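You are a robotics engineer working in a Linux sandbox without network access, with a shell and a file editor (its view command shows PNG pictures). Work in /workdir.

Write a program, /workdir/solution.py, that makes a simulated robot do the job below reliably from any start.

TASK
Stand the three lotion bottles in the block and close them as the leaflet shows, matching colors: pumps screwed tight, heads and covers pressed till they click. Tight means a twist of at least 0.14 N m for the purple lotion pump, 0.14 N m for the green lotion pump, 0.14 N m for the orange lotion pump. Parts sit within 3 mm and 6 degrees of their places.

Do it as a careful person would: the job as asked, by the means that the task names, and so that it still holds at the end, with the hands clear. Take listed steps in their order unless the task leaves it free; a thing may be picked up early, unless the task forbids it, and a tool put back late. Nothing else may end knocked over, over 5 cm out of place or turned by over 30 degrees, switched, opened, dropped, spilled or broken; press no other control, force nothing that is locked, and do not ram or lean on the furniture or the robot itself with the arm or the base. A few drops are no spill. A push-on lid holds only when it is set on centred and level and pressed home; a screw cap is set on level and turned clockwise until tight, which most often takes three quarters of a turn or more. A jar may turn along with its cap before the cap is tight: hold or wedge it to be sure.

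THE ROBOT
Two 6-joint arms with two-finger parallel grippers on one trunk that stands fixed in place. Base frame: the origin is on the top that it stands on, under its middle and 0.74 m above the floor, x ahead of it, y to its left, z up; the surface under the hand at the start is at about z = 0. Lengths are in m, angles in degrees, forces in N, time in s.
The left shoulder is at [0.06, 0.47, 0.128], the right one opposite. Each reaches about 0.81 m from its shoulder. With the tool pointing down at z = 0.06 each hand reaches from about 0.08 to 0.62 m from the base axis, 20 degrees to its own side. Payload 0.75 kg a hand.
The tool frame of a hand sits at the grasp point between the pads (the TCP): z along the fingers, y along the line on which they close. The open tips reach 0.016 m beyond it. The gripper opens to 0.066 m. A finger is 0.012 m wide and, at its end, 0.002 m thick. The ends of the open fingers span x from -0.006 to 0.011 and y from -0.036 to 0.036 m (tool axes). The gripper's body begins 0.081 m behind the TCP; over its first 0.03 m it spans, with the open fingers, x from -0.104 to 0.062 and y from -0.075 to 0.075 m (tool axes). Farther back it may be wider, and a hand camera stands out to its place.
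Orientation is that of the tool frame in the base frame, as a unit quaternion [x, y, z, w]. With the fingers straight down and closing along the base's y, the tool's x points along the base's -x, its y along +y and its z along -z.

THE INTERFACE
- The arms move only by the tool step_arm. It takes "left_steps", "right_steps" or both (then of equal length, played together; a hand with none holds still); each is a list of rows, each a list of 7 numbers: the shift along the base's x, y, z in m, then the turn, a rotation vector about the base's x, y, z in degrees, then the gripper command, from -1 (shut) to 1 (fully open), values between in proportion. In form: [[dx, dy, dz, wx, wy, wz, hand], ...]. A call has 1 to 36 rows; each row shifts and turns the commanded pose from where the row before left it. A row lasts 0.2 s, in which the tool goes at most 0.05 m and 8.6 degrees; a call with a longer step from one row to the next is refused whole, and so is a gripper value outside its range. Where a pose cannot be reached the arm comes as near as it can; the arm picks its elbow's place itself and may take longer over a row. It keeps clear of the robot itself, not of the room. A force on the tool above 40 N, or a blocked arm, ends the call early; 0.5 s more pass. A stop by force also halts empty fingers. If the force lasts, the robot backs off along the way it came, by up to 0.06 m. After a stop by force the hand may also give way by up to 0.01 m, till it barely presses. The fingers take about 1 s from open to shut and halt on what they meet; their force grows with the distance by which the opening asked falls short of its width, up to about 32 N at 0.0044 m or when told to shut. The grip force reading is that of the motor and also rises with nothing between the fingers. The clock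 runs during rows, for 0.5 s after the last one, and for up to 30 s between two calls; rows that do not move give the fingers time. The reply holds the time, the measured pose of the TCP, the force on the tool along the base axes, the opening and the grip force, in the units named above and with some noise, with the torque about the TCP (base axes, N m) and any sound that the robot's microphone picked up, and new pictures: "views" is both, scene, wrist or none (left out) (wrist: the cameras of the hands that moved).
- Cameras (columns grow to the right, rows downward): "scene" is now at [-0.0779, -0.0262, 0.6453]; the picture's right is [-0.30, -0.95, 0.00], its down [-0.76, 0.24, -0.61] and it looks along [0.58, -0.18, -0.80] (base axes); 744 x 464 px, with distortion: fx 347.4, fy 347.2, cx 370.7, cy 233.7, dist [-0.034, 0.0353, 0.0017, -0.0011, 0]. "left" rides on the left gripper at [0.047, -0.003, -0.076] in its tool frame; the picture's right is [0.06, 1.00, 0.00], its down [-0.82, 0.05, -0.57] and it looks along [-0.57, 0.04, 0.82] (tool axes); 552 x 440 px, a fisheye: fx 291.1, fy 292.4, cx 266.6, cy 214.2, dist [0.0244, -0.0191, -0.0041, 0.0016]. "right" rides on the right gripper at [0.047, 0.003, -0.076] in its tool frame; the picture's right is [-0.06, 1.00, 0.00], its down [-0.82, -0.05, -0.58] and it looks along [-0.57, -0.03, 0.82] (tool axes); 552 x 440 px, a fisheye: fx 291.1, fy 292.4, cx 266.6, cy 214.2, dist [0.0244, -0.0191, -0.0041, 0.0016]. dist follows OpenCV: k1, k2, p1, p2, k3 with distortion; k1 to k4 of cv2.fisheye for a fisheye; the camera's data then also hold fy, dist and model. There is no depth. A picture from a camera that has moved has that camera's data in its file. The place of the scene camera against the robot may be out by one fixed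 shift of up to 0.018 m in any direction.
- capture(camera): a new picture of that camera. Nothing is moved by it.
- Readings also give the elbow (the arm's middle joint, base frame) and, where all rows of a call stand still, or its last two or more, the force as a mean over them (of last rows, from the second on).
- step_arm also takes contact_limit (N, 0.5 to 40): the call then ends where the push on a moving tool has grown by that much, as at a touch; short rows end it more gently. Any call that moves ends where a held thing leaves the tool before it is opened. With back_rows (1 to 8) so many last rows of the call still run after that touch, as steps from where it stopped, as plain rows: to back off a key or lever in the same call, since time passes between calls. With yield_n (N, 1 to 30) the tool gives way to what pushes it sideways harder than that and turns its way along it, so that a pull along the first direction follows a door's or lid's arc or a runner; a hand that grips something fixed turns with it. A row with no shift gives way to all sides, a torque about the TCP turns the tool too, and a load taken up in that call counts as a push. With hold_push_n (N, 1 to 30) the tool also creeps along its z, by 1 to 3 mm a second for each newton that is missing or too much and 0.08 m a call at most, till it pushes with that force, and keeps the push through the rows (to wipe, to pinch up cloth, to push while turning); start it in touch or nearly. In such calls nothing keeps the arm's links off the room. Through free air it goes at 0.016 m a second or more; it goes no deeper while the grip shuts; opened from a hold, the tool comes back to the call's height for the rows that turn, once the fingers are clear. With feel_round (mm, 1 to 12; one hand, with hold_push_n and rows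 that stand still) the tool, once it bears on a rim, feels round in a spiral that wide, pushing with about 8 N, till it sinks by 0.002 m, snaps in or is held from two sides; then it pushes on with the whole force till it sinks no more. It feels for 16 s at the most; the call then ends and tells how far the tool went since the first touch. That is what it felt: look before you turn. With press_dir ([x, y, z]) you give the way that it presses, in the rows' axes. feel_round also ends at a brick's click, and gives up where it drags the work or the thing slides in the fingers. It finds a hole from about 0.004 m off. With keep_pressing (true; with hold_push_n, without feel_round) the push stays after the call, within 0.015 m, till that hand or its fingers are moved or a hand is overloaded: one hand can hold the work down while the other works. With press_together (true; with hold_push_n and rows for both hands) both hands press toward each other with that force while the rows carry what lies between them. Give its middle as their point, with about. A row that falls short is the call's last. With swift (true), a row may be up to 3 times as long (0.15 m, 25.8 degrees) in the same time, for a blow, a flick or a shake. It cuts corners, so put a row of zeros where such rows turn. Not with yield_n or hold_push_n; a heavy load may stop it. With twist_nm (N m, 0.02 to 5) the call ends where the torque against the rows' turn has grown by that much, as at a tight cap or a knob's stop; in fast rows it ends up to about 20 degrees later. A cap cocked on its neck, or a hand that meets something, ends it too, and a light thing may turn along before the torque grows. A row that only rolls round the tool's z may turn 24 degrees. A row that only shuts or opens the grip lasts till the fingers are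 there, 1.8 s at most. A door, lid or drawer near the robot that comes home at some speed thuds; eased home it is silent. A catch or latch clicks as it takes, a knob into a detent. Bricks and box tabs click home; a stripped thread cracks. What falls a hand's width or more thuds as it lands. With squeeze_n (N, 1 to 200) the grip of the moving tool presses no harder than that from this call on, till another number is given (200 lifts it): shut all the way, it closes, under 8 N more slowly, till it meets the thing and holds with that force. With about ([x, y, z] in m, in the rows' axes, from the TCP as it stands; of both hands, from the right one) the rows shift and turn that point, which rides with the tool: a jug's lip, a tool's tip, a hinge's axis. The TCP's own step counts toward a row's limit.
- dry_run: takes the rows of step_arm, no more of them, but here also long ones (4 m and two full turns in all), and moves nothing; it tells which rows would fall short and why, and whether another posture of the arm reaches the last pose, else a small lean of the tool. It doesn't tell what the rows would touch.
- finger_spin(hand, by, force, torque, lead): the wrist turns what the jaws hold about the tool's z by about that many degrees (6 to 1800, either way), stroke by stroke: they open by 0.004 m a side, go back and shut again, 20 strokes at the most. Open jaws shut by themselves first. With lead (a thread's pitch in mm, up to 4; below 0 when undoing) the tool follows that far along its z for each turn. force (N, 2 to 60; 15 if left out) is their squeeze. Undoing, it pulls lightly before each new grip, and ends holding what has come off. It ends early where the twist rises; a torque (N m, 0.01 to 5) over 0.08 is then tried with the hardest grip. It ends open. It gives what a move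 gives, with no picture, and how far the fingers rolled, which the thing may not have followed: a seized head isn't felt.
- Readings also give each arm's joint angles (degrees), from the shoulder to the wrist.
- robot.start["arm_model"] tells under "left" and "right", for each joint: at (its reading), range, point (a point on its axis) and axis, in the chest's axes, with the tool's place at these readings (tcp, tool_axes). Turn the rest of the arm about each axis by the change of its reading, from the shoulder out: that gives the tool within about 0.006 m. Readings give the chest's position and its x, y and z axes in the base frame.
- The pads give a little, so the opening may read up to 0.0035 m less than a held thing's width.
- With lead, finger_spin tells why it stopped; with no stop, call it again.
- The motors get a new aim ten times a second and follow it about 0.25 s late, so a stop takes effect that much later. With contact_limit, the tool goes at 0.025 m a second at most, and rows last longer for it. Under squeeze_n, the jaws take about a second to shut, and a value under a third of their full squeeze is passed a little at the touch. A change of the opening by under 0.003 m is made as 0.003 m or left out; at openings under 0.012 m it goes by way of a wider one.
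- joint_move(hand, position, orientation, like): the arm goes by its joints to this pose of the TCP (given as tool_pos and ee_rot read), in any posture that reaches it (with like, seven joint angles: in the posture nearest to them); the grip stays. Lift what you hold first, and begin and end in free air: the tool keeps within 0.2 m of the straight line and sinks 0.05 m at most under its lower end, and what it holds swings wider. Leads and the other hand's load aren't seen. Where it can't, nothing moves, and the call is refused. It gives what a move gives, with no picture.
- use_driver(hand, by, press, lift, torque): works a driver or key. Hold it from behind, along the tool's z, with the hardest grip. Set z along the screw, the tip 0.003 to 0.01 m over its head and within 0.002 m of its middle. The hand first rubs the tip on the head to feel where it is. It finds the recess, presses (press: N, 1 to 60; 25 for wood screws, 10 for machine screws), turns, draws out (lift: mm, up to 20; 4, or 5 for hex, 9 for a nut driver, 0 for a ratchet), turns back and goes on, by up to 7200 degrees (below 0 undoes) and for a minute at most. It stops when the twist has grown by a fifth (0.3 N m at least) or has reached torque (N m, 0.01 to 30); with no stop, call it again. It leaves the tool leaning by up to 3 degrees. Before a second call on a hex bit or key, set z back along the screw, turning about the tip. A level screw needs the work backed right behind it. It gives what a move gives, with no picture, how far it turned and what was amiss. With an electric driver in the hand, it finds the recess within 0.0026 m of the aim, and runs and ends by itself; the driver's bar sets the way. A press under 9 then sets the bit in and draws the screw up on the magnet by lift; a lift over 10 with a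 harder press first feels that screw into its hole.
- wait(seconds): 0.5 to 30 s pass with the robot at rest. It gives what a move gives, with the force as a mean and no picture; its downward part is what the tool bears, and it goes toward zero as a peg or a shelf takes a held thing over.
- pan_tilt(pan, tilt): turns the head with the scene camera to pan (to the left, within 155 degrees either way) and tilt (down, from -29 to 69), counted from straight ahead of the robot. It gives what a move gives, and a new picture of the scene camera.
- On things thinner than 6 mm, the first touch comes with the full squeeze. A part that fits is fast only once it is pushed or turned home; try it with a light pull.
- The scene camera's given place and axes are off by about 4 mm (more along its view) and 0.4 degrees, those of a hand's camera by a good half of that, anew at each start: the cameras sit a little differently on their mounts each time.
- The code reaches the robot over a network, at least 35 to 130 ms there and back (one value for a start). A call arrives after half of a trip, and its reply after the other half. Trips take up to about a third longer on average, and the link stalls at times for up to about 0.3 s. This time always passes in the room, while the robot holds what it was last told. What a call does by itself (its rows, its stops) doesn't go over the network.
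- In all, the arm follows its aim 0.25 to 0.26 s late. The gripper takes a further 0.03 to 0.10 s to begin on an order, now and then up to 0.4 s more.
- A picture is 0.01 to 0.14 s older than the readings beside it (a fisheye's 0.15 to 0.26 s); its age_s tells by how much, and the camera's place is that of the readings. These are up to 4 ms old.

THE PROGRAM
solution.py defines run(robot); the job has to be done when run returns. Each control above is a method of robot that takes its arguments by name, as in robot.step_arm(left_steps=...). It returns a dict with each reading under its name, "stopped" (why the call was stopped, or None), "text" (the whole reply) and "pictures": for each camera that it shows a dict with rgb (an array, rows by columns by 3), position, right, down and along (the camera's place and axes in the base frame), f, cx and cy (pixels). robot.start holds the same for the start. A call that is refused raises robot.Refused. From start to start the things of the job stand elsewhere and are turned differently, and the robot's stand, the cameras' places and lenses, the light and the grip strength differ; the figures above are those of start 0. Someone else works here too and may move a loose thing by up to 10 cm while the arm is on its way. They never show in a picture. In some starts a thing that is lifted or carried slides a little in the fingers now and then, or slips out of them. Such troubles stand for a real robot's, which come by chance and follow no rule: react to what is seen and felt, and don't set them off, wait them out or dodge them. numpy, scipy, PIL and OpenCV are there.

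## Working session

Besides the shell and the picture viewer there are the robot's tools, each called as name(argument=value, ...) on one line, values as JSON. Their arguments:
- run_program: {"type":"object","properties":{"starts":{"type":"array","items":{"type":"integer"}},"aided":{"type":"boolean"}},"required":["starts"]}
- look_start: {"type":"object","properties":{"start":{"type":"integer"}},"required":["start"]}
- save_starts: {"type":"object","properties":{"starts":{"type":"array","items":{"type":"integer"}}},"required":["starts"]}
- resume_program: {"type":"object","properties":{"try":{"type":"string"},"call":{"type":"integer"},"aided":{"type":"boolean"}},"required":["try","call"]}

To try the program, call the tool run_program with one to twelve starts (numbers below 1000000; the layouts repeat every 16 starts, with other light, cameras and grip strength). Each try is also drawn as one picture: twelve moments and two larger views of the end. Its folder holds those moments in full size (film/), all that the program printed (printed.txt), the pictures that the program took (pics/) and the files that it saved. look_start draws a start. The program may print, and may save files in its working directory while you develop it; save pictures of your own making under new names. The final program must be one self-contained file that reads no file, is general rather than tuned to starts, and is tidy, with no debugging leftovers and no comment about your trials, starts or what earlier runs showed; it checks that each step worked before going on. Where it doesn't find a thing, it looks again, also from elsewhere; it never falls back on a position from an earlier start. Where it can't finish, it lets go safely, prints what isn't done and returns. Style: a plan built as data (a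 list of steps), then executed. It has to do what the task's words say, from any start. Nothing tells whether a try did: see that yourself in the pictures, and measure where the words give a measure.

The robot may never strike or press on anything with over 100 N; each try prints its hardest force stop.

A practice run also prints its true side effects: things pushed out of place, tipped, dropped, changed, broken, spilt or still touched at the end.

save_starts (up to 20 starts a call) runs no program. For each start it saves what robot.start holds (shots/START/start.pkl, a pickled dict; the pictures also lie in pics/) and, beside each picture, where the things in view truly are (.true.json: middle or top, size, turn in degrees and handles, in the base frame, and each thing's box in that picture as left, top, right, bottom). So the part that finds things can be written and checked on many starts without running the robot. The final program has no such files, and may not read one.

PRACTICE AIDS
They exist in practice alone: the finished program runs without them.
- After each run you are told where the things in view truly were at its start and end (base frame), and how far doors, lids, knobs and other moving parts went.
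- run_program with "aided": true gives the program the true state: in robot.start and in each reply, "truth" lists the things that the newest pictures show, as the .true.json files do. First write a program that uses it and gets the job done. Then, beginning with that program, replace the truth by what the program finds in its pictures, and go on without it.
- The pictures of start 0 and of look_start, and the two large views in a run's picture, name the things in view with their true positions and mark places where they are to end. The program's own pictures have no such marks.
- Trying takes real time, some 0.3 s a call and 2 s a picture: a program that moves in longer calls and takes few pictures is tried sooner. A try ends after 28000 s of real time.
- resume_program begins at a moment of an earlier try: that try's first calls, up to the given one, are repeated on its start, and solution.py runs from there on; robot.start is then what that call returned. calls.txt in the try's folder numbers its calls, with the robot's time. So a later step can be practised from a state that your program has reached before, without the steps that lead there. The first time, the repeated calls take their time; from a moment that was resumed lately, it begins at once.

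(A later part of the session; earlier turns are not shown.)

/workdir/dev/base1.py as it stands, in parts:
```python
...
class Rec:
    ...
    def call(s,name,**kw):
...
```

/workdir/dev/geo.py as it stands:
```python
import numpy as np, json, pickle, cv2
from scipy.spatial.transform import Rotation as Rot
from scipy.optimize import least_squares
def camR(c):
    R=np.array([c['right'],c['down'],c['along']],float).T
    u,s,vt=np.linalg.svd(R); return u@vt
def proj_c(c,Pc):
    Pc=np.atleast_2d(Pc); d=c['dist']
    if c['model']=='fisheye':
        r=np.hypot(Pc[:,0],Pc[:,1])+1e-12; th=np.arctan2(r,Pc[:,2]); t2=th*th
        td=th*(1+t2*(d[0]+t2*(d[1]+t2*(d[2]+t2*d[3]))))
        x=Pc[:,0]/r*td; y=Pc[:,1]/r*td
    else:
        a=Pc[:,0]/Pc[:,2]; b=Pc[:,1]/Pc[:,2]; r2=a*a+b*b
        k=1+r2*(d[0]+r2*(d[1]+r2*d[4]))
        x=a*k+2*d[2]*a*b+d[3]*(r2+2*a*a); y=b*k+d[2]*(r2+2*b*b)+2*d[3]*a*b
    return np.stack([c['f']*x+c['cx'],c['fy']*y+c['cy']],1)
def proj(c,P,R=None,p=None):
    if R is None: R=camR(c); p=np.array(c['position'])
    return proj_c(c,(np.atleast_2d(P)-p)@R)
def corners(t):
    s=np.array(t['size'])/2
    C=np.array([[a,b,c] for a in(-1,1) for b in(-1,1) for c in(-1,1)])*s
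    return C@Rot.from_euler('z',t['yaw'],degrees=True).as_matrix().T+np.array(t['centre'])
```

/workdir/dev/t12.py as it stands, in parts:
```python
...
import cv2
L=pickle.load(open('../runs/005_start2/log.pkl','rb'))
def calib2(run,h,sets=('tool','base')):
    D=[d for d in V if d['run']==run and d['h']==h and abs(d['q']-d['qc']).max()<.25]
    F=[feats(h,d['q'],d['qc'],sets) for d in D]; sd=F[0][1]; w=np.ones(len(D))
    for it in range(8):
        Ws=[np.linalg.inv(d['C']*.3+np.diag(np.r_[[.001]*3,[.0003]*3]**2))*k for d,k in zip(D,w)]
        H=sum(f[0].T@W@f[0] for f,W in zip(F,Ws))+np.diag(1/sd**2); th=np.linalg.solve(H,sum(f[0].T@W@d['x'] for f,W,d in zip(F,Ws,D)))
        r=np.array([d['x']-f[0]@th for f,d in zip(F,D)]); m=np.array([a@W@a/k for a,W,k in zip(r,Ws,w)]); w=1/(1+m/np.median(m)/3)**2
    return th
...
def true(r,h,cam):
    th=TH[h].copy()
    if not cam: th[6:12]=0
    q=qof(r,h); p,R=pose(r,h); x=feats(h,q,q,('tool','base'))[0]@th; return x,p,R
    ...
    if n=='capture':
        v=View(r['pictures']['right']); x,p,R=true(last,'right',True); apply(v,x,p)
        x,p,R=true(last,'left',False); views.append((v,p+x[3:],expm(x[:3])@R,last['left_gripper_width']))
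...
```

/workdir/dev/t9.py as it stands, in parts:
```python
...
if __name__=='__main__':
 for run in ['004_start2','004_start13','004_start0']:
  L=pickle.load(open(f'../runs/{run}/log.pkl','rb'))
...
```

View /workdir/tmp/m1.png

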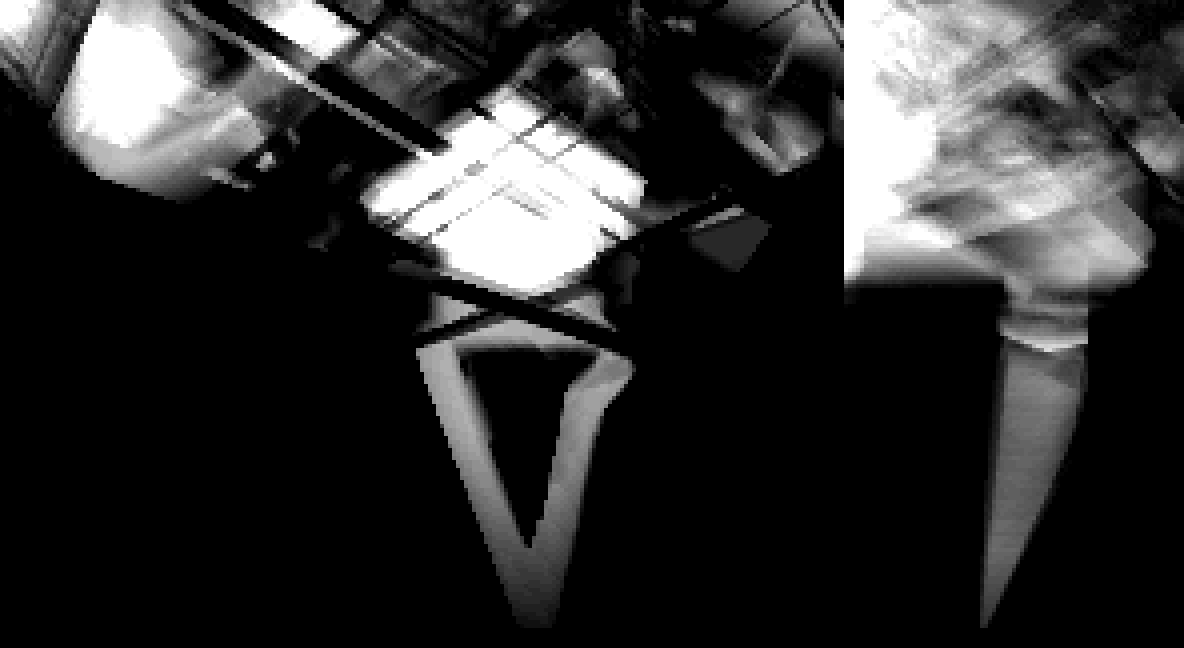

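```bash
cd /workdir/dev
cat t11.py; python3 t11.py | cut -c1-200 | head -50; python3 - <<'EOF'
import json
for s in (0,13):
    T=json.load(open(f'/workdir/shots/{s}/pics/000_scene.true.json'))
    T=T if isinstance(T,list) else T.get('things',T)
    for t in T: print(s,t['name'],t.get('centre'),t.get('size'),t.get('yaw'),[ (k,t[k]) for k in t if k not in('name','centre','size','yaw','box')])
EOF
```

```text
from t8 import *
X0={('004_start2','left'):[-1.65,1.33,10.79,-.55,-.23,-.23],('004_start2','right'):[-1.42,-1.04,6.54,.42,-.26,.05],('004_start13','left'):[-1.22,1.62,9.07,-.27,-.3,-.08],('004_start13','right'):[.22,-1.65,6.06,.16,-.33,.17]}
for run in ['004_start2','004_start13']:
  L=pickle.load(open(f'../runs/{run}/log.pkl','rb'))
  for h in('left','right'):
    p0,R0=pose(L[0][2],h); rows=[]
    for i,(n,kw,r,cmd) in enumerate(L):
        if n=='step_arm' and h+'_steps' in kw and not (i+1<len(L) and np.allclose(L[i+1][3][h][0],cmd[h][0]) and h+'_steps' in L[i+1][1]):
            q=qof(r,h); P,A,tp,R=axes(h,q); J=np.c_[np.cross(A,tp-P),A]
            F=np.r_[r.get(h+'_mean force',r[h+'_force']),r[h+'_torque']]
            rows.append((cmd[h],q,J@F,A,R,3 if kw.get('views') else 1))
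    def res(x,show=False):
        Q=[ik(h,c[0]+x[:3],c[1]@R0.T@expm(x[3:6])@ry(np.pi),like=q) for c,q,*_ in rows]; out=[]
        for j in range(6):
            y=[];X=[]
            for qc,(c,q,tau,A,R,w) in zip(Q,rows):
                if q[2]<.75: continue
                t=np.cross(R[:,2],[0,0,-1])@A[j]; cx=np.cross(R[:,0],[0,0,-1])@A[j]
                y.append(w*np.degrees(q-qc)[j]); X.append(w*np.array([tau[j]]+([np.sin(q[1]+DELTA)] if j==1 else [])+([np.sin(q[1]+q[2])] if j in(1,2) else [])+([t] if 0<j<5 else [])+([cx] if j>2 else [])))
            X=np.array(X);y=np.array(y);k=np.linalg.lstsq(X,y,rcond=None)[0]; out.append(y-X@k)
            if show: print('   j',j,k,'rms',np.std(y-X@k).round(2),'of',np.std(y).round(2),'tau pct',np.percentile([r[2][j] for r in rows],[3,25,75,97]))
        return np.concatenate(out)
    r=least_squares(res,np.zeros(6),x_scale=.001); print(run,h,r.x[:3]*1e3,np.degrees(r.x[3:])); res(r.x,True)
004_start2 left [-1.    0.63 10.33] [-0.55 -0.31 -0.24]
   j 0 [0.11] rms 0.19 of 0.19 tau pct [-0.53 -0.15  0.12  0.47]
   j 1 [-0.94  1.34  0.86  1.03] rms 0.96 of 1.48 tau pct [-0.84 -0.41  0.78  1.22]
   j 2 [ 0.28  0.32 -0.33] rms 0.3 of 0.71 tau pct [-2.12 -1.76  1.55  2.19]
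   j 3 [-0.06  0.48 -0.18] rms 0.19 of 0.28 tau pct [-0.23 -0.08  0.05  0.19]
   j 4 [-0.13  0.61 -0.03] rms 0.3 of 0.42 tau pct [-1.5  -1.2   0.86  1.44]
   j 5 [3.44 0.43] rms 0.4 of 0.43 tau pct [-0.05 -0.01  0.02  0.05]
004_start2 right [-1.35 -1.78  6.6 ] [ 0.35 -0.19 -0.02]
   j 0 [0.25] rms 0.25 of 0.26 tau pct [-0.42 -0.17  0.17  0.48]
   j 1 [-0.7   0.84  0.71  1.12] rms 1.31 of 1.73 tau pct [-1.01 -0.4   0.76  1.16]
   j 2 [ 0.28  0.33 -0.09] rms 0.3 of 0.75 tau pct [-2.15 -1.37  1.85  2.23]
   j 3 [0.05 0.71 0.16] rms 0.34 of 0.39 tau pct [-0.19 -0.09  0.07  0.18]
   j 4 [-0.11  0.22  0.26] rms 0.36 of 0.49 tau pct [-1.55 -0.89  1.13  1.44]
   j 5 [ 2.15 -0.24] rms 0.42 of 0.46 tau pct [-0.05 -0.02  0.02  0.05]
004_start13 left [-1.01  1.3  10.12] [-0.29 -0.16 -0.13]
   j 0 [-0.05] rms 0.37 of 0.37 tau pct [-0.41 -0.15  0.18  0.56]
   j 1 [-0.84  1.06  1.1   0.65] rms 0.93 of 1.15 tau pct [-0.91 -0.29  0.79  1.19]
   j 2 [ 0.19  0.25 -0.81] rms 0.45 of 0.68 tau pct [-2.09 -1.66  1.56  2.08]
   j 3 [-0.06  0.66  0.15] rms 0.19 of 0.32 tau pct [-0.21 -0.06  0.09  0.23]
   j 4 [-0.09  0.45  0.31] rms 0.36 of 0.5 tau pct [-1.5  -1.11  0.83  1.38]
   j 5 [ 0.88 -0.29] rms 0.5 of 0.51 tau pct [-0.05 -0.02  0.02  0.04]
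004_start13 right [ 1.12 -0.45  5.17] [ 0.14 -0.24  0.13]
   j 0 [0.05] rms 0.27 of 0.27 tau pct [-0.55 -0.18  0.17  0.37]
   j 1 [-0.84  0.21  0.92  1.27] rms 1.1 of 1.59 tau pct [-0.88 -0.37  0.66  1.03]
   j 2 [ 0.26  0.23 -0.12] rms 0.4 of 0.74 tau pct [-1.98 -1.29  1.56  1.88]
   j 3 [-0.15  0.94  0.26] rms 0.27 of 0.46 tau pct [-0.22 -0.08  0.07  0.18]
   j 4 [-0.21  0.75  0.03] rms 0.35 of 0.6 tau pct [-1.38 -0.84  0.95  1.28]
   j 5 [ 2.62 -0.18] rms 0.32 of 0.36 tau pct [-0.04 -0.02  0.01  0.05]
0 capping block [0.346, -0.01, 0.027] [0.264, 0.1, 0.034] -90.0 [('tilt', 0), ('foot_top_z', [0.01, 0.044])]
0 purple lotion bottle [0.354, 0.173, 0.053] [0.042, 0.042, 0.085] 0.0 [('tilt', 0), ('foot_top_z', [0.01, 0.095])]
0 green lotion bottle [0.25, 0.14, 0.053] [0.042, 0.042, 0.085] 152.0 [('tilt', 0), ('foot_top_z', [0.01, 0.095])]
0 orange lotion bottle [0.455, 0.184, 0.053] [0.042, 0.042, 0.085] 101.0 [('tilt', 0), ('foot_top_z', [0.01, 0.095])]
0 purple lotion pump [0.166, -0.206, 0.025] [0.03, 0.03, 0.095] -126.0 [('tilt', 90), ('foot_top_z', [0.008, 0.043])]
0 purple pump head [0.206, -0.121, 0.019] [0.017, 0.017, 0.017] 6.0 [('tilt', 0), ('foot_top_z', [0.011, 0.028])]
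0 purple pump cover [0.508, -0.35, 0.015] [0.03, 0.03, 0.034] -123.0 [('tilt', 89), ('foot_top_z', [-0.007, 0.037])]
0 green lotion pump [0.429, -0.111, 0.025] [0.03, 0.03, 0.095] -112.0 [('tilt', 90), ('foot_top_z', [0.007, 0.043])]
0 green pump head [0.187, 0.158, 0.019] [0.017, 0.017, 0.017] 15.0 [('tilt', 0), ('foot_top_z', [0.011, 0.028])]
0 green pump cover [0.34, -0.339, 0.028] [0.03, 0.03, 0.034] -132.0 [('tilt', 0), ('foot_top_z', [0.01, 0.045])]
0 orange lotion pump [0.336, -0.21, 0.066] [0.03, 0.03, 0.095] -90.0 [('tilt', 0), ('foot_top_z', [0.018, 0.113])]
0 orange pump head [0.26, -0.088, 0.019] [0.017, 0.017, 0.017] 154.0 [('tilt', 0), ('foot_top_z', [0.01, 0.027])]
0 orange pump cover [0.076, -0.173, 0.018] [0.03, 0.03, 0.034] -45.0 [('tilt', 0), ('foot_top_z', [0.0, 0.035])]
0 white prep board [0.326, -0.01, 0.005] [0.66, 0.32, 0.01] -90.0 [('tilt', 0), ('foot_top_z', [0.0, 0.011])]
0 pump rack [0.336, -0.21, 0.043] [0.06, 0.23, 0.066] -90.0 [('tilt', 0), ('foot_top_z', [0.01, 0.076])]
0 capping leaflet [0.599, -0.013, 0.133] [0.42, 0.193, 0.265] -89.0 [('tilt', 0), ('foot_top_z', [0.0, 0.265])]
13 capping block [0.316, 0.075, 0.027] [0.264, 0.1, 0.034] -89.0 [('tilt', 0), ('foot_top_z', [0.01, 0.044])]
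13 purple lotion bottle [0.433, 0.201, 0.053] [0.042, 0.042, 0.085] 82.0 [('tilt', 0), ('foot_top_z', [0.01, 0.095])]
13 green lotion bottle [0.226, 0.248, 0.053] [0.042, 0.042, 0.085] 79.0 [('tilt', 0), ('foot_top_z', [0.01, 0.096])]
13 orange lotion bottle [0.337, 0.264, 0.053] [0.042, 0.042, 0.085] -160.0 [('tilt', 0), ('foot_top_z', [0.01, 0.095])]
13 purple lotion pump [0.168, -0.184, 0.025] [0.03, 0.03, 0.095] -129.0 [('tilt', 90), ('foot_top_z', [0.008, 0.043])]
13 purple pump head [0.23, 0.074, 0.019] [0.017, 0.017, 0.017] 78.0 [('tilt', 0), ('foot_top_z', [0.01, 0.027])]
13 purple pump cover [0.448, -0.219, 0.027] [0.03, 0.03, 0.034] 76.0 [('tilt', 0), ('foot_top_z', [0.01, 0.045])]
13 green lotion pump [0.407, 0.057, 0.025] [0.03, 0.03, 0.095] -169.0 [('tilt', 90), ('foot_top_z', [0.007, 0.043])]
13 green pump head [0.179, 0.324, 0.019] [0.017, 0.017, 0.017] -148.0 [('tilt', 0), ('foot_top_z', [0.011, 0.028])]
13 green pump cover [0.311, -0.227, 0.028] [0.03, 0.03, 0.034] -104.0 [('tilt', 0), ('foot_top_z', [0.01, 0.045])]
13 orange lotion pump [0.336, -0.11, 0.066] [0.03, 0.03, 0.095] -90.0 [('tilt', 0), ('foot_top_z', [0.018, 0.113])]
13 orange pump head [0.195, -0.017, 0.019] [0.017, 0.017, 0.017] 73.0 [('tilt', 0), ('foot_top_z', [0.011, 0.028])]
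13 orange pump cover [0.176, -0.294, 0.018] [0.03, 0.03, 0.034] 4.0 [('tilt', 0), ('foot_top_z', [0.0, 0.035])]
13 pump rack [0.336, -0.11, 0.043] [0.06, 0.23, 0.066] -90.0 [('tilt', 0), ('foot_top_z', [0.01, 0.076])]
13 white prep board [0.326, 0.09, 0.005] [0.66, 0.32, 0.01] -90.0 [('tilt', 0), ('foot_top_z', [0.0, 0.011])]
13 capping leaflet [0.593, 0.09, 0.133] [0.42, 0.193, 0.265] -90.0 [('tilt', 0), ('foot_top_z', [0.0, 0.265])]
```

```bash
cd /workdir; mkdir -p src; cat > src/a_math.py <<'EOF'
"""Stands three lotion bottles in their block and closes them with pump, head and cover."""
import itertools
from dataclasses import dataclass, field

import cv2
import numpy as np
from scipy import ndimage
from scipy.spatial.transform import Rotation

# ---------------------------------------------------------------- poses (4 x 4 matrices; m, rad)

DEG = np.pi / 180
X, Y, Z = np.eye(3)


def rot(vector):
    return cv2.Rodrigues(np.asarray(vector, float))[0]


def rotvec(matrix):
    return Rotation.from_matrix(matrix).as_rotvec()


def pose(place=(0, 0, 0), turn=None):
    T = np.eye(4)
    T[:3, 3] = place
    if turn is not None:
        T[:3, :3] = turn
    return T


def inv(T):
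    return pose(-T[:3, 3] @ T[:3, :3], T[:3, :3].T)


def carry(T, points):
    return np.asarray(points, float) @ T[:3, :3].T + T[:3, 3]


def shifted(T, by):
    return pose(T[:3, 3] + by, T[:3, :3])


def nudged(T, twist):
    """T turned about its own origin by twist[:3] and shifted by twist[3:], in outer axes."""
    return pose(T[:3, 3] + twist[3:], rot(twist[:3]) @ T[:3, :3])


def twist_between(A, B):
    return np.r_[rotvec(B[:3, :3] @ A[:3, :3].T), B[:3, 3] - A[:3, 3]]


def norm(v):
    return np.linalg.norm(v, axis=-1)


def unit(v):
    return v / (norm(v)[..., None] + 1e-12)


def wrap(angle):
    return (angle + np.pi) % (2 * np.pi) - np.pi


def turn_onto(a, b):
    """The shortest rotation that takes direction a to direction b."""
    axis = np.cross(a, b)
    if norm(axis) < 1e-9:
        axis = np.cross(a, X if abs(a[0]) < 0.9 else Y) * 1e-9
    return rot(unit(axis * 1e6) * np.arctan2(norm(axis), a @ b))


def downward(yaw, lean=0.0):
    """Tool axes with the fingers down, leaning by `lean` toward the heading `yaw`."""
    return rot(Z * yaw) @ rot(Y * (np.pi - lean))


# ---------------------------------------------------------------- arm kinematics

HANDS = ("left", "right")
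SIDE = {"left": -1.0, "right": 1.0}
SHOULDER = {h: np.array([0.06, -0.47 * s, 0.1279]) for h, s in SIDE.items()}
UPPER_ARM, FOREARM, HAND_LENGTH = np.hypot(0.3, 0.06), 0.3, 0.1997
CRANK = np.arctan2(0.06, 0.3)


def chain(hand, q):
    """Shoulder, elbow and wrist, the six joint axes and the tool pose at joint angles q."""
    s = SIDE[hand]
    waist = rot(Z * s * q[0])
    forearm = waist @ rot(Y * (q[1] + q[2]))
    rolled = forearm @ rot(Z * s * q[3])
    tool = rolled @ rot(Y * q[4]) @ rot(Z * s * q[5])
    elbow = SHOULDER[hand] + UPPER_ARM * waist @ [np.sin(q[1] + CRANK), 0, np.cos(q[1] + CRANK)]
    wrist = elbow + FOREARM * forearm[:, 2]
    points = np.array([SHOULDER[hand], SHOULDER[hand], elbow, wrist, wrist, wrist])
    axes = np.array([s * Z, waist[:, 1], waist[:, 1], s * forearm[:, 2], rolled[:, 1], s * tool[:, 2]])
    return points, axes, pose(wrist + HAND_LENGTH * tool[:, 2], tool)


def forward(hand, q):
    return chain(hand, q)[2]


def jacobian(hand, q):
    """Rows: the tool's turn, then its shift, for each joint (columns)."""
    points, axes, T = chain(hand, q)
    return np.c_[axes, np.cross(axes, T[:3, 3] - points)].T


def inverse(hand, T, flipped=False):
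    """Joint angles for one tool pose or a stack of them; NaN where out of reach."""
    s = SIDE[hand]
    R = T[..., :3, :3]
    w = T[..., :3, 3] - HAND_LENGTH * R[..., 2] - SHOULDER[hand]
    d = np.where(norm(w) < UPPER_ARM + FOREARM - 1e-4, np.maximum(norm(w), 0.01), np.nan)
    heading = np.arctan2(w[..., 1], w[..., 0])
    slope = np.arctan2(norm(w[..., :2]), w[..., 2])
    upper = slope - np.arccos((UPPER_ARM ** 2 + d * d - FOREARM ** 2) / (2 * UPPER_ARM * d)) - CRANK
    fore = slope + np.arccos((FOREARM ** 2 + d * d - UPPER_ARM ** 2) / (2 * FOREARM * d))
    ch, sh, cf, sf = np.cos(heading), np.sin(heading), np.cos(fore), np.sin(fore)
    back = np.stack([ch * cf, sh * cf, -sf, -sh, ch, 0 * ch, ch * sf, sh * sf, cf], -1)
    M = back.reshape(R.shape) @ R
    k = -1.0 if flipped else 1.0
    return np.stack([s * heading, upper, fore - upper,
                     s * np.arctan2(k * M[..., 1, 2], k * M[..., 0, 2]),
                     k * np.arccos(np.clip(M[..., 2, 2], -1, 1)),
                     s * np.arctan2(k * M[..., 2, 1], -k * M[..., 2, 0])], -1)


def inverse_near(hand, T, like):
    both = [inverse(hand, T, flipped) for flipped in (False, True)]
    return min(both, key=lambda q: np.abs(q - like).sum())

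EOF
cat > src/e_arm.py <<'EOF'

# ---------------------------------------------------------------- driving an arm

FULL_OPENING = 0.066


class Trouble(Exception):
    """A step did not go as planned; the robot looks again and plans anew."""


class Servo:
    """Learns how far each soft joint rests from its command: sag plus friction."""

    def __init__(self, hand):
        self.hand = hand
        self.gains = DEG * np.array([[0.15, 0, 0, 0, 0, 0], [0.85, 0, -1.1, -0.8, -0.9, 0],
                                     [0.40, 0, 0, -0.3, 0, 0], [0.12, 0, 0, 0, -0.7, 0],
                                     [0.22, 0, 0, 0, -0.5, 0], [0.25, 0, 0, 0, 0, 0]])
        spread = DEG * np.array([[0.1, 0.05, 0, 0, 0, 0], [0.3, 0.2, 0.5, 0.4, 0.4, 0],
                                 [0.2, 0.1, 0, 0.3, 0.3, 0], [0.1, 0.05, 0, 0, 0.3, 0.2],
                                 [0.1, 0.05, 0, 0, 0.3, 0.2], [0.1, 0.05, 0, 0, 0, 0.3]])
        self.doubt = np.array([np.diag(row ** 2) for row in spread])

    @property
    def band(self):
        return np.maximum(self.gains[:, 0], 0.03 * DEG)

    def terms(self, q, way):
        _, axes, T = chain(self.hand, q)
        one = np.ones(6)
        return np.c_[way, one, one * np.sin(q[1] + CRANK), one * np.sin(q[1] + q[2]),
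                     axes @ np.cross(Z, T[:3, 2]), axes @ np.cross(Z, T[:3, 0])]

    def lead(self, q, way):
        return (self.terms(q, way) * self.gains).sum(1)

    def learn(self, q, way, lead, joints):
        terms = self.terms(q, way)
        for j in np.nonzero(joints)[0]:
            spread = self.doubt[j] @ terms[j]
            gain = spread / (terms[j] @ spread + (0.12 * DEG) ** 2)
            self.gains[j] += gain * np.clip(lead[j] - terms[j] @ self.gains[j], -0.7 * DEG, 0.7 * DEG)
            self.doubt[j] -= np.outer(gain, spread)


class Arm:
    """One arm, moved in true (calibrated) coordinates."""

    def __init__(self, link, hand, calibration):
        self.link, self.hand, self.calibration = link, hand, calibration
        self.servo = Servo(hand)
        self.opening = FULL_OPENING
        self.way = np.zeros(6)
        self.command = self.q

    def reading(self, name):
        return np.array(self.link.state[f"{self.hand}_{name}"], float)

    @property
    def read_pose(self):
        return pose(self.reading("tool_pos"), Rotation.from_quat(self.reading("ee_rot")).as_matrix())

    @property
    def q(self):
        coarse = self.reading("joint angles")[[0, 1, 3, 4, 5, 6]] * DEG
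        fine = inverse_near(self.hand, self.read_pose, coarse)
        return fine if np.abs(fine - coarse).max() < 2 * DEG else coarse

    @property
    def pose(self):
        return self.calibration.tool(self.hand, self.q)

    @property
    def width(self):
        return float(self.reading("gripper_width"))

    def joints_for(self, T):
        return self.calibration.joints(self.hand, T, self.q)

    def sync(self, q):
        """An absolute move, which also makes the standing command known."""
        command = q + self.servo.lead(q, np.zeros(6))
        T = forward(self.hand, command)
        self.link.call("joint_move", hand=self.hand, position=list(T[:3, 3]),
                       orientation=list(Rotation.from_matrix(T[:3, :3]).as_quat()),
                       like=list(np.insert(command / DEG, 2, 0.0)))
        self.command, self.way = command, np.zeros(6)

    def send(self, commands, still=2, **options):
        """Plays joint commands as rows. Returns the last reply."""
        rows, last = [], forward(self.hand, self.command)
        grip = float(np.clip(2 * self.opening / FULL_OPENING - 1, -1, 1))
        for command in commands:
            T = forward(self.hand, command)
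            step = twist_between(last, T)
            n = int(max(norm(step[3:]) / 0.049, norm(step[:3]) / (8.4 * DEG))) + 1
            rows += [[*step[3:] / n, *step[:3] / n / DEG, grip]] * n
            last, self.command = T, command
        rows += [[0, 0, 0, 0, 0, 0, grip]] * still
        for i in range(0, len(rows), 36):
            reply = self.link.call("step_arm", **{f"{self.hand}_steps": rows[i:i + 36]}, **options)
            if reply["stopped"] or "out of reach" in reply["text"]:
                self.command, self.way = self.q, np.zeros(6)
                reply["stopped"] = reply["stopped"] or "out of reach"
                break
        return reply

    def follow(self, path, still=2, learn=True, **options):
        """Runs through joint angles, leading each joint by its sag and friction."""
        begin = before = self.q
        turned, way, commands = begin.copy(), self.way.copy(), []
        for q in path:
            new = np.where(np.abs(q - before) > 0.01 * DEG, np.sign(q - before), way)
            turned = np.where(new != way, before, turned)
            way, before = new, q
            commands.append(q + self.servo.lead(q, way))
        self.way = way
        reply = self.send(commands, still, **options)
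        if learn and still >= 2 and not reply["stopped"]:
            self.servo.learn(self.q, way, self.command - self.q, np.abs(path[-1] - turned) > 1.5 * DEG)
        return reply

    def line(self, T, pace=0.02):
        """Joint angles along the straight line from where the tool is to T."""
        A = self.pose
        step = twist_between(A, T)
        n = int(max(norm(step[3:]) / pace, norm(step[:3]) / min(pace * 5, 7.5 * DEG))) + 1
        path = np.array([self.joints_for(nudged(A, step * k / n)) for k in range(1, n + 1)])
        if not np.isfinite(path).all():
            raise Trouble("a pose is out of reach")
        return path

    def move(self, T, pace=0.02, **options):
        return self.follow(self.line(T, pace), **options)

    def settle(self, T, across=0.0003, along=0.001, rounds=7):
        """Corrects the command until the tool rests at T. Returns the remaining shift."""
        goal, stuck = self.joints_for(T), np.zeros(6)
        for _ in range(rounds):
            q, miss = self.q, twist_between(self.pose, T)
            if norm(miss[3:5]) < across and abs(miss[5]) < along and norm(miss[:3]) < 0.6 * DEG:
                break
            error = goal - q
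            effect = jacobian(self.hand, q) * error
            share = np.max([norm(effect[3:5].T) / across, np.abs(effect[5]) / along,
                            norm(effect[:3].T) / (0.6 * DEG)], 0)
            way = np.where(share > 0.45, np.sign(error), 0)
            slack = np.where(way == self.way, 0.15 * stuck, 0.8 * np.abs(way - self.way)) * self.servo.band
            self.way = np.where(way != 0, way, self.way)
            self.send([self.command + np.abs(way) * error + way * slack])
            stuck = (way != 0) & (np.abs(self.q - q) < 0.3 * np.abs(error))
        return twist_between(self.pose, T)[3:]

    def set_jaws(self, opening, **options):
        rows = int(abs(opening - self.width) / 0.012) + 3
        self.opening = opening
        return self.send([], still=rows, **options)

EOF
python3 - <<'EOF'
import sys; sys.path.insert(0,'/workdir/dev')
import os; os.chdir('/workdir/dev')
exec(open('t12.py').read().split("TH={")[0])
np.set_printoptions(precision=5,suppress=True,linewidth=250)
for run in ('004_start13','004_start2','004_start0'):
  for h in('left','right'): print(run,h,repr(calib2(run,h)))
print(V[0].keys()); print(open('t7.py').read()[-900:])
c=pickle.load(open('../runs/005_start2/log.pkl','rb'))[9][2]
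print({k:v for k,v in c['pictures']['right'].items() if k!='rgb'})
EOF
```

```text
004_start13 left array([ 0.01425, -0.01134, -0.00727, -0.04921, -0.04561,  0.02519, -0.00025, -0.00031, -0.00101, -0.00116, -0.00054, -0.00306,  0.00325,  0.01159, -0.00228, -0.01124, -0.00116,  0.00036])
004_start13 right array([-0.01473, -0.00454, -0.00649,  0.06654,  0.03214,  0.02036, -0.00126,  0.00178,  0.00081, -0.00202,  0.00014,  0.00128,  0.00537,  0.00825, -0.00236,  0.0058 , -0.00514,  0.00074])
004_start2 left array([-0.00307, -0.00374,  0.00624,  0.01214, -0.03917, -0.00698,  0.00052, -0.00339,  0.00028,  0.00143, -0.00047, -0.00339,  0.00384, -0.00092,  0.00049, -0.00535,  0.00137,  0.00275])
004_start2 right array([ 0.00376, -0.00113,  0.0014 , -0.01547,  0.02906,  0.0785 , -0.00354,  0.00095,  0.00314, -0.00254, -0.00036,  0.00134, -0.00278, -0.00159,  0.0006 ,  0.00613, -0.00018,  0.00089])
004_start0 left array([-0.02774,  0.00025, -0.01464,  0.10872,  0.02694,  0.00152,  0.00228,  0.00064, -0.00006,  0.00187,  0.00025, -0.00244, -0.00847,  0.0031 ,  0.00444,  0.00253,  0.00594,  0.00002])
004_start0 right array([ 0.01911,  0.00788, -0.00777, -0.06867, -0.01639,  0.00748, -0.00279, -0.00472,  0.0003 ,  0.00062, -0.00027, -0.00174, -0.00441, -0.00743,  0.00306, -0.00436,  0.00304, -0.00026])
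dict_keys(['i', 'h', 'q', 'qc', 'x', 'C', 'sc', 'N', 'pivot', 'R0', 'p0', 'c', 'run'])
)
        A=np.zeros((len(F),NP)); A[:,:18]=Jg[:,:18]; k=runs.index(d['run']); A[:,18+6*k:24+6*k]=Jg[:,18:]
        Hx=np.linalg.inv(J.T@(J*w[:,None])+np.eye(6)*1e2); B=A.T@(J*w[:,None])
        H+=A.T@(A*w[:,None])-B@Hx@B.T; b+=A.T@(w*r)-B@Hx@(J.T@(w*r)); rr.append(np.c_[F[:,9],r,w0])
    H[:18,:18]+=np.diag(1/sd**2); b[:18]-=(g-g0)/sd**2
    dx=np.linalg.solve(H,b); g=g+dx[:18]
    for k,r in enumerate(runs): PL[r]['block']=PL[r]['block']+dx[18+6*k:21+6*k]; PL[r]['rack']=PL[r]['rack']+dx[21+6*k:24+6*k]
    rr=np.vstack(rr)
print(dict(zip(names,g.round(2).tolist())))
for k in range(7): a=rr[(rr[:,0]==k)&(rr[:,2]>.3),1]; print(k,len(a),np.median(a).round(2),np.median(abs(a)).round(2),np.mean(abs(a)<1).round(2))
for r in runs: print({k:(v*[1000,1000,57.3]).round(1).tolist() for k,v in PL[r].items()})
for d in V: d.pop('v');d.pop('S');d.pop('info')
pickle.dump(V,open('../tmp/V.pkl','wb'))
Traceback (most recent call last):
  File "<stdin>", line 9, in <module>
KeyError: 'right'
```

```bash
cd /workdir; mkdir -p exp; cat > exp/common.py <<'EOF'
import pickle, sys
np.set_printoptions(precision=2,suppress=True,linewidth=200)
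TH={'left':np.array([ 0.01425, -0.01134, -0.00727, -0.04921, -0.04561,  0.02519, -0.00025, -0.00031, -0.00101, -0.00116, -0.00054, -0.00306,  0.00325,  0.01159, -0.00228, -0.01124, -0.00116,  0.00036]),
'right':np.array([-0.01473, -0.00454, -0.00649,  0.06654,  0.03214,  0.02036, -0.00126,  0.00178,  0.00081, -0.00202,  0.00014,  0.00128,  0.00537,  0.00825, -0.00236,  0.0058 , -0.00514,  0.00074])}
class Cal:
    def base(s,h): return nudged(pose(SHOULDER[h]),TH[h][12:18])@pose(-SHOULDER[h])
    def tool(s,h,q): return s.base(h)@forward(h,q+TH[h][:6])
    def joints(s,h,T,like): return inverse_near(h,inv(s.base(h))@T,like+TH[h][:6])-TH[h][:6]
class Link:
    def __init__(s,robot): s.r=robot; s.state=dict(robot.start); s.log=[('start',{},robot.start)]; s.truth={t['name']:t for t in robot.start.get('truth',[])}
    def call(s,name,**kw):
        r=getattr(s.r,name)(**kw); s.log.append((name,kw,r))
        for k in list(s.state):
            if 'mean' in k and 'time' in r: del s.state[k]
        s.state.update(r)
        for t in r.get('truth') or []: s.truth[t['name']]=t
        extra=[l for l in r['text'].split('\n') if not l.startswith(('time','left_','right_','chest','head pan','left joints','right joints','taken','stops so'))]
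        if extra and name!='capture': print('   >>',len(s.log)-1,name,extra)
        return r
def setup(robot):
    global L,A
    sys.stdout=open('dbg.txt','w'); L=Link(robot); A={h:Arm(L,h,Cal()) for h in HANDS}; return L,A['left'],A['right']
def done(): pickle.dump(L.log,open('log.pkl','wb')); sys.stdout.flush()
def st(a,msg='',T=None):
    s=L.state; h=a.hand; P=a.pose
    print(len(L.log)-1,h[0],'t%.0f'%s['time'],msg,'p',(P[:3,3]*1e3).round(1),*(() if T is None else('miss',(twist_between(T,P)*np.repeat([1/DEG,1e3],3)).round(1))),'F',s.get(h+'_mean force',s[h+'_force']),s[h+'_torque'],'w',s[h+'_gripper_width'],s[h+'_gripper_force'])
def tr(*names):
    for n in names:
        t=L.truth[n]; print('    TRUTH',n,t['centre'],t['yaw'],t['tilt'],t['foot_top_z'],{k:t[k] for k in t if k not in('name','centre','size','yaw','box','tilt','foot_top_z')})
def cap(*cams):
    for c in cams: L.call('capture',camera=c)
def D(x,y,z,yaw,lean=0): return pose([x,y,z],downward(yaw*DEG,lean*DEG))
def G(x,y,z,yaw,lean=0): return D(x,y,z,yaw,lean)@pose([-.0025,0,0])
def jm(a,T): a.sync(a.calibration.joints(a.hand,T,np.array([0,0,1,0,1.5,0.])))
def go(a,T,msg='',pace=.02,settle=False,**kw):
    r=a.move(T,pace,**kw); st(a,msg,T)
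    if settle: a.settle(T); st(a,'  settled',T)
    return r
def look_pose(target,yaw,elev,dist):
    """tool pose whose camera looks at target"""
    R=downward(yaw*DEG,(90-elev-35)*DEG); ax=R@np.array([-.57,0,.82]); return pose(np.array(target)-ax*dist-R@[.047,0,-.076],R)
def run(robot):
    setup(robot)
    try: main(A['left'],A['right'])
    except Exception as e:
        import traceback; traceback.print_exc(file=sys.stdout)
    done()
EOF
cat > exp/p1.py <<'EOF'
def main(l,r):
    jm(r,D(.3,-.3,.22,30)); jm(l,D(.3,.264,.18,-30))
    b=np.array([.337,.264]); 
    go(l,G(*b,.15,20),'above',settle=True); cap('left')
    go(l,G(*b,.068,20),'at',pace=.01,settle=True); cap('left')
    l.set_jaws(0,squeeze_n=20); st(l,'grip')
    go(l,G(*b,.16,20),'lift',pace=.012); cap('left','scene'); tr('orange lotion bottle')
    u=rot(Z*1*DEG); pk=(np.array([.316,.075,0])+u@[.0082,-.085,0])[:2]
    go(l,G(*pk,.16,1),'over',pace=.02)
    go(l,G(*pk,.112,1),'hover',pace=.01,settle=True); cap('left','scene'); tr('orange lotion bottle')
    for z in(.104,.096,.088,.082,.078,.075): go(l,G(*pk,z,1),'down',pace=.004)
    cap('scene'); tr('orange lotion bottle')
    l.set_jaws(.066); go(l,G(*pk,.17,1),'up',pace=.012); cap('left','scene'); tr('orange lotion bottle')
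    jm(l,D(.3,.25,.2,-30)); jm(l,look_pose([*pk,.11],-90,15,.21)); st(l,'side'); cap('left')
    p=np.array([.336,-.11])
    jm(r,G(*p,.18,50)); go(r,G(*p,.14,50),'above pump',settle=True); cap('right')
    go(r,G(*p,.094,50),'at',pace=.01,settle=True); cap('right','left')
    r.set_jaws(0,squeeze_n=20); st(r,'grip'); cap('right')
    go(r,G(*p,.2,50),'lift',pace=.008); cap('right','scene','left'); tr('orange lotion pump')
    go(r,G(*pk,.2,50),'over',pace=.02,settle=True); cap('right','left'); tr('orange lotion pump')
    go(r,G(*pk,.135,50),'in',pace=.008,settle=True); cap('right','left'); tr('orange lotion pump')
    for z in np.arange(.131,.105,-.003):
        go(r,G(*pk,z,50),'down',pace=.004,still=3)
        if L.state['right_mean force'][2]>12: break
    cap('right','left'); tr('orange lotion pump')
EOF
cat > mkexp.sh <<'EOF'
#!/bin/bash
cat src/a_math.py src/e_arm.py exp/common.py exp/$1.py > solution.py
EOF
chmod +x mkexp.sh; ./mkexp.sh p1; python3 -c "import solution"
```

```text
(no output)
```

run_program(starts=[13], aided=true)

```text
start 13: the program ran to its end; ended at 120 s after 99 calls; force stops 0; side effects: pump engine2 is still touched; picture: runs/006_start13/film.png
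truly, at the start (base frame, m): capping block middle [0.316, 0.075, 0.027], turned -89.0 degrees; purple lotion bottle middle [0.433, 0.201, 0.053], turned 82.0 degrees; green lotion bottle middle [0.226, 0.248, 0.053], turned 79.0 degrees; orange lotion bottle middle [0.337, 0.264, 0.053], turned -160.0 degrees; purple lotion pump middle [0.168, -0.184, 0.025], turned -129.0 degrees; purple pump head middle [0.23, 0.074, 0.019], turned 78.0 degrees; purple pump cover middle [0.448, -0.219, 0.027], turned 76.0 degrees; green lotion pump middle [0.407, 0.057, 0.025], turned -169.0 degrees; green pump head middle [0.179, 0.324, 0.019], turned -148.0 degrees; green pump cover middle [0.311, -0.227, 0.028], turned -104.0 degrees; orange lotion pump middle [0.336, -0.11, 0.066], turned -90.0 degrees; orange pump head middle [0.195, -0.017, 0.019], turned 73.0 degrees; orange pump cover middle [0.176, -0.294, 0.018], turned 4.0 degrees; pump rack middle [0.336, -0.11, 0.043], turned -90.0 degrees; white prep board middle [0.326, 0.09, 0.005], turned -90.0 degrees; capping leaflet middle [0.593, 0.09, 0.133], turned -90.0 degrees
truly, at the end (base frame, m): capping block middle [0.316, 0.075, 0.027], turned -89.0 degrees; purple lotion bottle middle [0.433, 0.201, 0.053], turned 82.0 degrees; green lotion bottle middle [0.226, 0.248, 0.053], turned 79.0 degrees; orange lotion bottle middle [0.326, -0.01, 0.063], turned -179.0 degrees; purple lotion pump middle [0.168, -0.183, 0.026], turned -129.0 degrees; purple pump head middle [0.23, 0.074, 0.019], turned 78.0 degrees; purple pump cover middle [0.448, -0.219, 0.027], turned 76.0 degrees; green lotion pump middle [0.407, 0.057, 0.025], turned -169.0 degrees; green pump head middle [0.179, 0.324, 0.019], turned -148.0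 degrees; green pump cover middle [0.311, -0.227, 0.028], turned -105.0 degrees; orange lotion pump middle [0.325, -0.011, 0.089], turned -87.0 degrees; orange pump head middle [0.195, -0.017, 0.019], turned 73.0 degrees; orange pump cover middle [0.176, -0.294, 0.018], turned 4.0 degrees; pump rack middle [0.336, -0.11, 0.043], turned -90.0 degrees; white prep board middle [0.326, 0.09, 0.005], turned -90.0 degrees; capping leaflet middle [0.593, 0.09, 0.133], turned -90.0 degrees
```

```bash
cd /workdir; cat runs/006_start13/dbg.txt; ls runs/006_start13/pics | grep png | tr '\n' ' '
```

```text
3 l t6 above p [339.4 264.3 148.4] miss [ 0.1  0.2 -0.1  0.1 -0.6 -1.6] F [-3.68, 2.31, -0.78] [0.07, 0.15, 0.02] w 0.0661 0.2
10 l t14   settled p [338.9 264.  149.3] miss [-0.2  0.2  0.1 -0.4 -0.9 -0.7] F [3.91, -2.37, 1.22] [0.09, 0.08, 0.0] w 0.0661 0.0
12 l t17 at p [339.2 265.   69.6] miss [-0.2 -0.2  0.2 -0.1  0.2  1.6] F [0.93, -0.38, 2.05] [0.06, 0.11, -0.01] w 0.0661 0.1
19 l t25   settled p [338.  264.2  67.3] miss [-0.1  0.  -0.1 -1.3 -0.7 -0.7] F [-1.04, 1.26, -0.78] [-0.04, -0.12, 0.0] w 0.0661 0.0
21 l t28 grip p [337.3 263.9  67.7] F [-1.32, 1.21, -0.21] [0.06, 0.1, 0.0] w 0.0409 17.7
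22 l t31 lift p [338.9 266.4 159.4] miss [-0.2  0.1 -0.  -0.5  1.5 -0.6] F [-0.05, -0.3, -4.04] [-0.12, -0.11, 0.02] w 0.0409 17.8
    TRUTH orange lotion bottle [0.339, 0.266, 0.144] -160.0 0 [0.102, 0.187] {}
25 l t35 over p [329.5  -8.3 162.9] miss [-0.3 -0.1 -0.1  1.3  1.5  2.9] F [-4.65, 7.91, -3.35] [-0.11, -0.06, 0.02] w 0.0409 18.2
26 l t37 hover p [326.3  -8.9  99.5] miss [  0.9   0.5  -0.2  -1.9   0.9 -12.5] F [5.72, -9.2, 0.04] [0.11, 0.07, 0.0] w 0.0409 18.4
33 l t45   settled p [329.3  -9.  111.5] miss [ 0.1  0.   0.2  1.1  0.8 -0.5] F [-1.17, 1.73, -3.08] [-0.11, -0.01, 0.02] w 0.0409 17.9
    TRUTH orange lotion bottle [0.33, -0.009, 0.096] -179.0 0 [0.054, 0.139] {}
36 l t47 down p [326.8 -10.7 103.7] miss [-0.1  0.  -0.2 -1.4 -0.9 -0.3] F [3.99, -6.65, 0.17] [0.09, 0.13, 0.05] w 0.0409 17.5
37 l t48 down p [326.1 -10.3  98.3] miss [-0.2  0.4  0.2 -2.1 -0.5  2.3] F [-1.58, -2.53, 5.33] [0.24, 0.16, 0.05] w 0.0409 17.9
38 l t50 down p [326.  -10.9  89.5] miss [-0.   0.4 -0.2 -2.1 -1.1  1.5] F [-1.89, -1.02, 2.17] [0.13, 0.21, 0.04] w 0.0409 17.5
39 l t52 down p [325.7 -10.   80.2] miss [ 0.1  0.4 -0.2 -2.4 -0.2 -1.8] F [1.19, -7.34, 0.07] [0.11, 0.19, -0.02] w 0.0409 17.9
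40 l t53 down p [326.  -10.4  79.3] miss [-0.   0.3 -0.2 -2.2 -0.6  1.3] F [-2.4, -0.83, 1.6] [0.12, 0.18, -0.02] w 0.0409 17.9
41 l t54 down p [325.9 -10.6  77.9] miss [-0.1  0.3 -0.1 -2.3 -0.8  2.9] F [-2.71, -0.29, 8.38] [0.31, 0.11, 0.02] w 0.0409 17.9
    TRUTH orange lotion bottle [0.326, -0.01, 0.063] -179.0 0 [0.02, 0.106] {}
44 l t59 up p [327.8 -11.5 176.5] miss [-1.  -0.5 -0.3 -0.4 -1.7  6.5] F [-1.83, 3.44, -0.76] [-0.06, -0.04, 0.04] w 0.0658 0.1
    TRUTH orange lotion bottle [0.326, -0.011, 0.063] -179.0 0 [0.02, 0.105] {}
48 l t63 side p [326.1 105.1 150.4] F [0.8, -0.7, 1.7] [0.07, 0.12, -0.08] w 0.0658 0.2
51 r t66 above pump p [ 337.4 -109.2  140.9] miss [ 0.2 -0.2  0.2 -0.2 -1.1  0.9] F [0.18, 0.74, 1.98] [-0.12, 0.06, -0.03] w 0.0661 0.1
53 r t69   settled p [ 337.7 -107.9  140.1] miss [-0.1  0.2 -0.3  0.1  0.2  0.1] F [-2.86, -4.43, -1.82] [0.16, -0.05, 0.04] w 0.0661 0.0
55 r t71 at p [ 337.1 -107.9   94.5] miss [-0.3 -0.   0.4 -0.5  0.1  0.5] F [0.54, 0.59, 1.83] [-0.14, 0.06, 0.0] w 0.0661 0.1
62 r t79   settled p [ 337.2 -108.2   93.1] miss [ 0.1  0.  -0.3 -0.4 -0.1 -0.9] F [3.24, 3.76, 2.98] [-0.1, 0.17, -0.02] w 0.0661 0.1
65 r t82 grip p [ 336.3 -108.    93.4] F [2.13, 2.94, 0.82] [-0.03, 0.08, 0.0] w 0.029 18.6
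67 r t86 lift p [ 337.5 -106.2  200.4] miss [ 0.  -0.3  0.4 -0.1  1.9  0.4] F [-2.86, -4.27, -2.2] [0.12, -0.06, 0.02] w 0.029 18.8
    TRUTH orange lotion pump [0.336, -0.108, 0.173] -89.0 0 [0.125, 0.22] {}
71 r t88 over p [326.9  -7.7 197.8] miss [-0.4  0.2  0.1 -0.4  0.2 -2.2] F [-3.91, -6.56, -2.99] [0.13, -0.07, 0.04] w 0.029 18.7
78 r t97   settled p [327.7  -7.4 198.9] miss [-0.2 -0.1 -0.   0.4  0.6 -1.1] F [0.21, 0.33, -1.21] [-0.12, 0.06, -0.01] w 0.029 18.6
    TRUTH orange lotion pump [0.327, -0.009, 0.171] -89.0 0 [0.124, 0.219] {}
81 r t100 in p [328.6  -6.1 136.1] miss [ 0.3 -0.  -0.5  1.3  1.8  1.1] F [4.34, 7.98, 1.12] [-0.12, 0.11, 0.0] w 0.029 18.9
88 r t108   settled p [327.8  -8.9 136.8] miss [ 0.1 -0.1 -0.1  0.5 -1.   1.8] F [-2.99, -5.73, -1.61] [0.05, -0.08, 0.01] w 0.029 18.4
    TRUTH orange lotion pump [0.327, -0.01, 0.11] -89.0 0 [0.062, 0.157] {}
91 r t110 down p [327.1  -7.3 132.7] miss [ 0.1  0.   0.2 -0.2  0.6  1.7] F [0.17, 0.61, 1.45] [-0.15, 0.02, 0.01] w 0.029 18.3
92 r t111 down p [327.   -6.9 132. ] miss [ 0.4 -0.1 -0.1 -0.3  1.1  4. ] F [4.05, 8.39, 1.04] [-0.12, 0.07, 0.02] w 0.029 19.0
93 r t113 down p [328.2  -6.9 127.6] miss [ 0.4 -0.3 -0.1  0.9  1.   2.6] F [0.38, 0.81, 1.86] [-0.12, 0.11, -0.04] w 0.029 18.8
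94 r t115 down p [328.3  -6.7 124.9] miss [ 0.2 -0.1  0.3  1.   1.2  2.9] F [0.03, 0.39, 1.91] [-0.17, 0.03, -0.02] w 0.029 18.4
95 r t116 down p [327.3  -6.7 123.9] miss [ 0.3 -0.  -0.1  0.   1.3  4.9] F [4.03, 7.53, 0.65] [-0.18, 0.05, 0.0] w 0.029 18.4
96 r t118 down p [327.8  -7.8 121.5] miss [ 0.3 -0.3 -0.1  0.5  0.1  5.5] F [3.49, 6.84, 1.45] [-0.13, 0.06, -0.01] w 0.029 19.1
97 r t120 down p [327.7  -7.9 118.7] miss [ 0.5 -0.3 -0.1  0.4  0.   5.7] F [1.52, 3.51, 13.58] [-0.11, 0.13, -0.06] w 0.0287 18.6
    TRUTH orange lotion pump [0.325, -0.011, 0.09] -87.0 8 [0.04, 0.139] {}
000_left.png 000_right.png 000_scene.png 013_left.png 024_left.png 028_left.png 029_scene.png 041_left.png 042_scene.png 050_scene.png 053_left.png 054_scene.png 057_left.png 063_right.png 074_right.png 075_left.png 078_right.png 080_right.png 081_scene.png 082_left.png 092_right.png 093_left.png 104_right.png 105_left.png 115_right.png 116_left.png 
```

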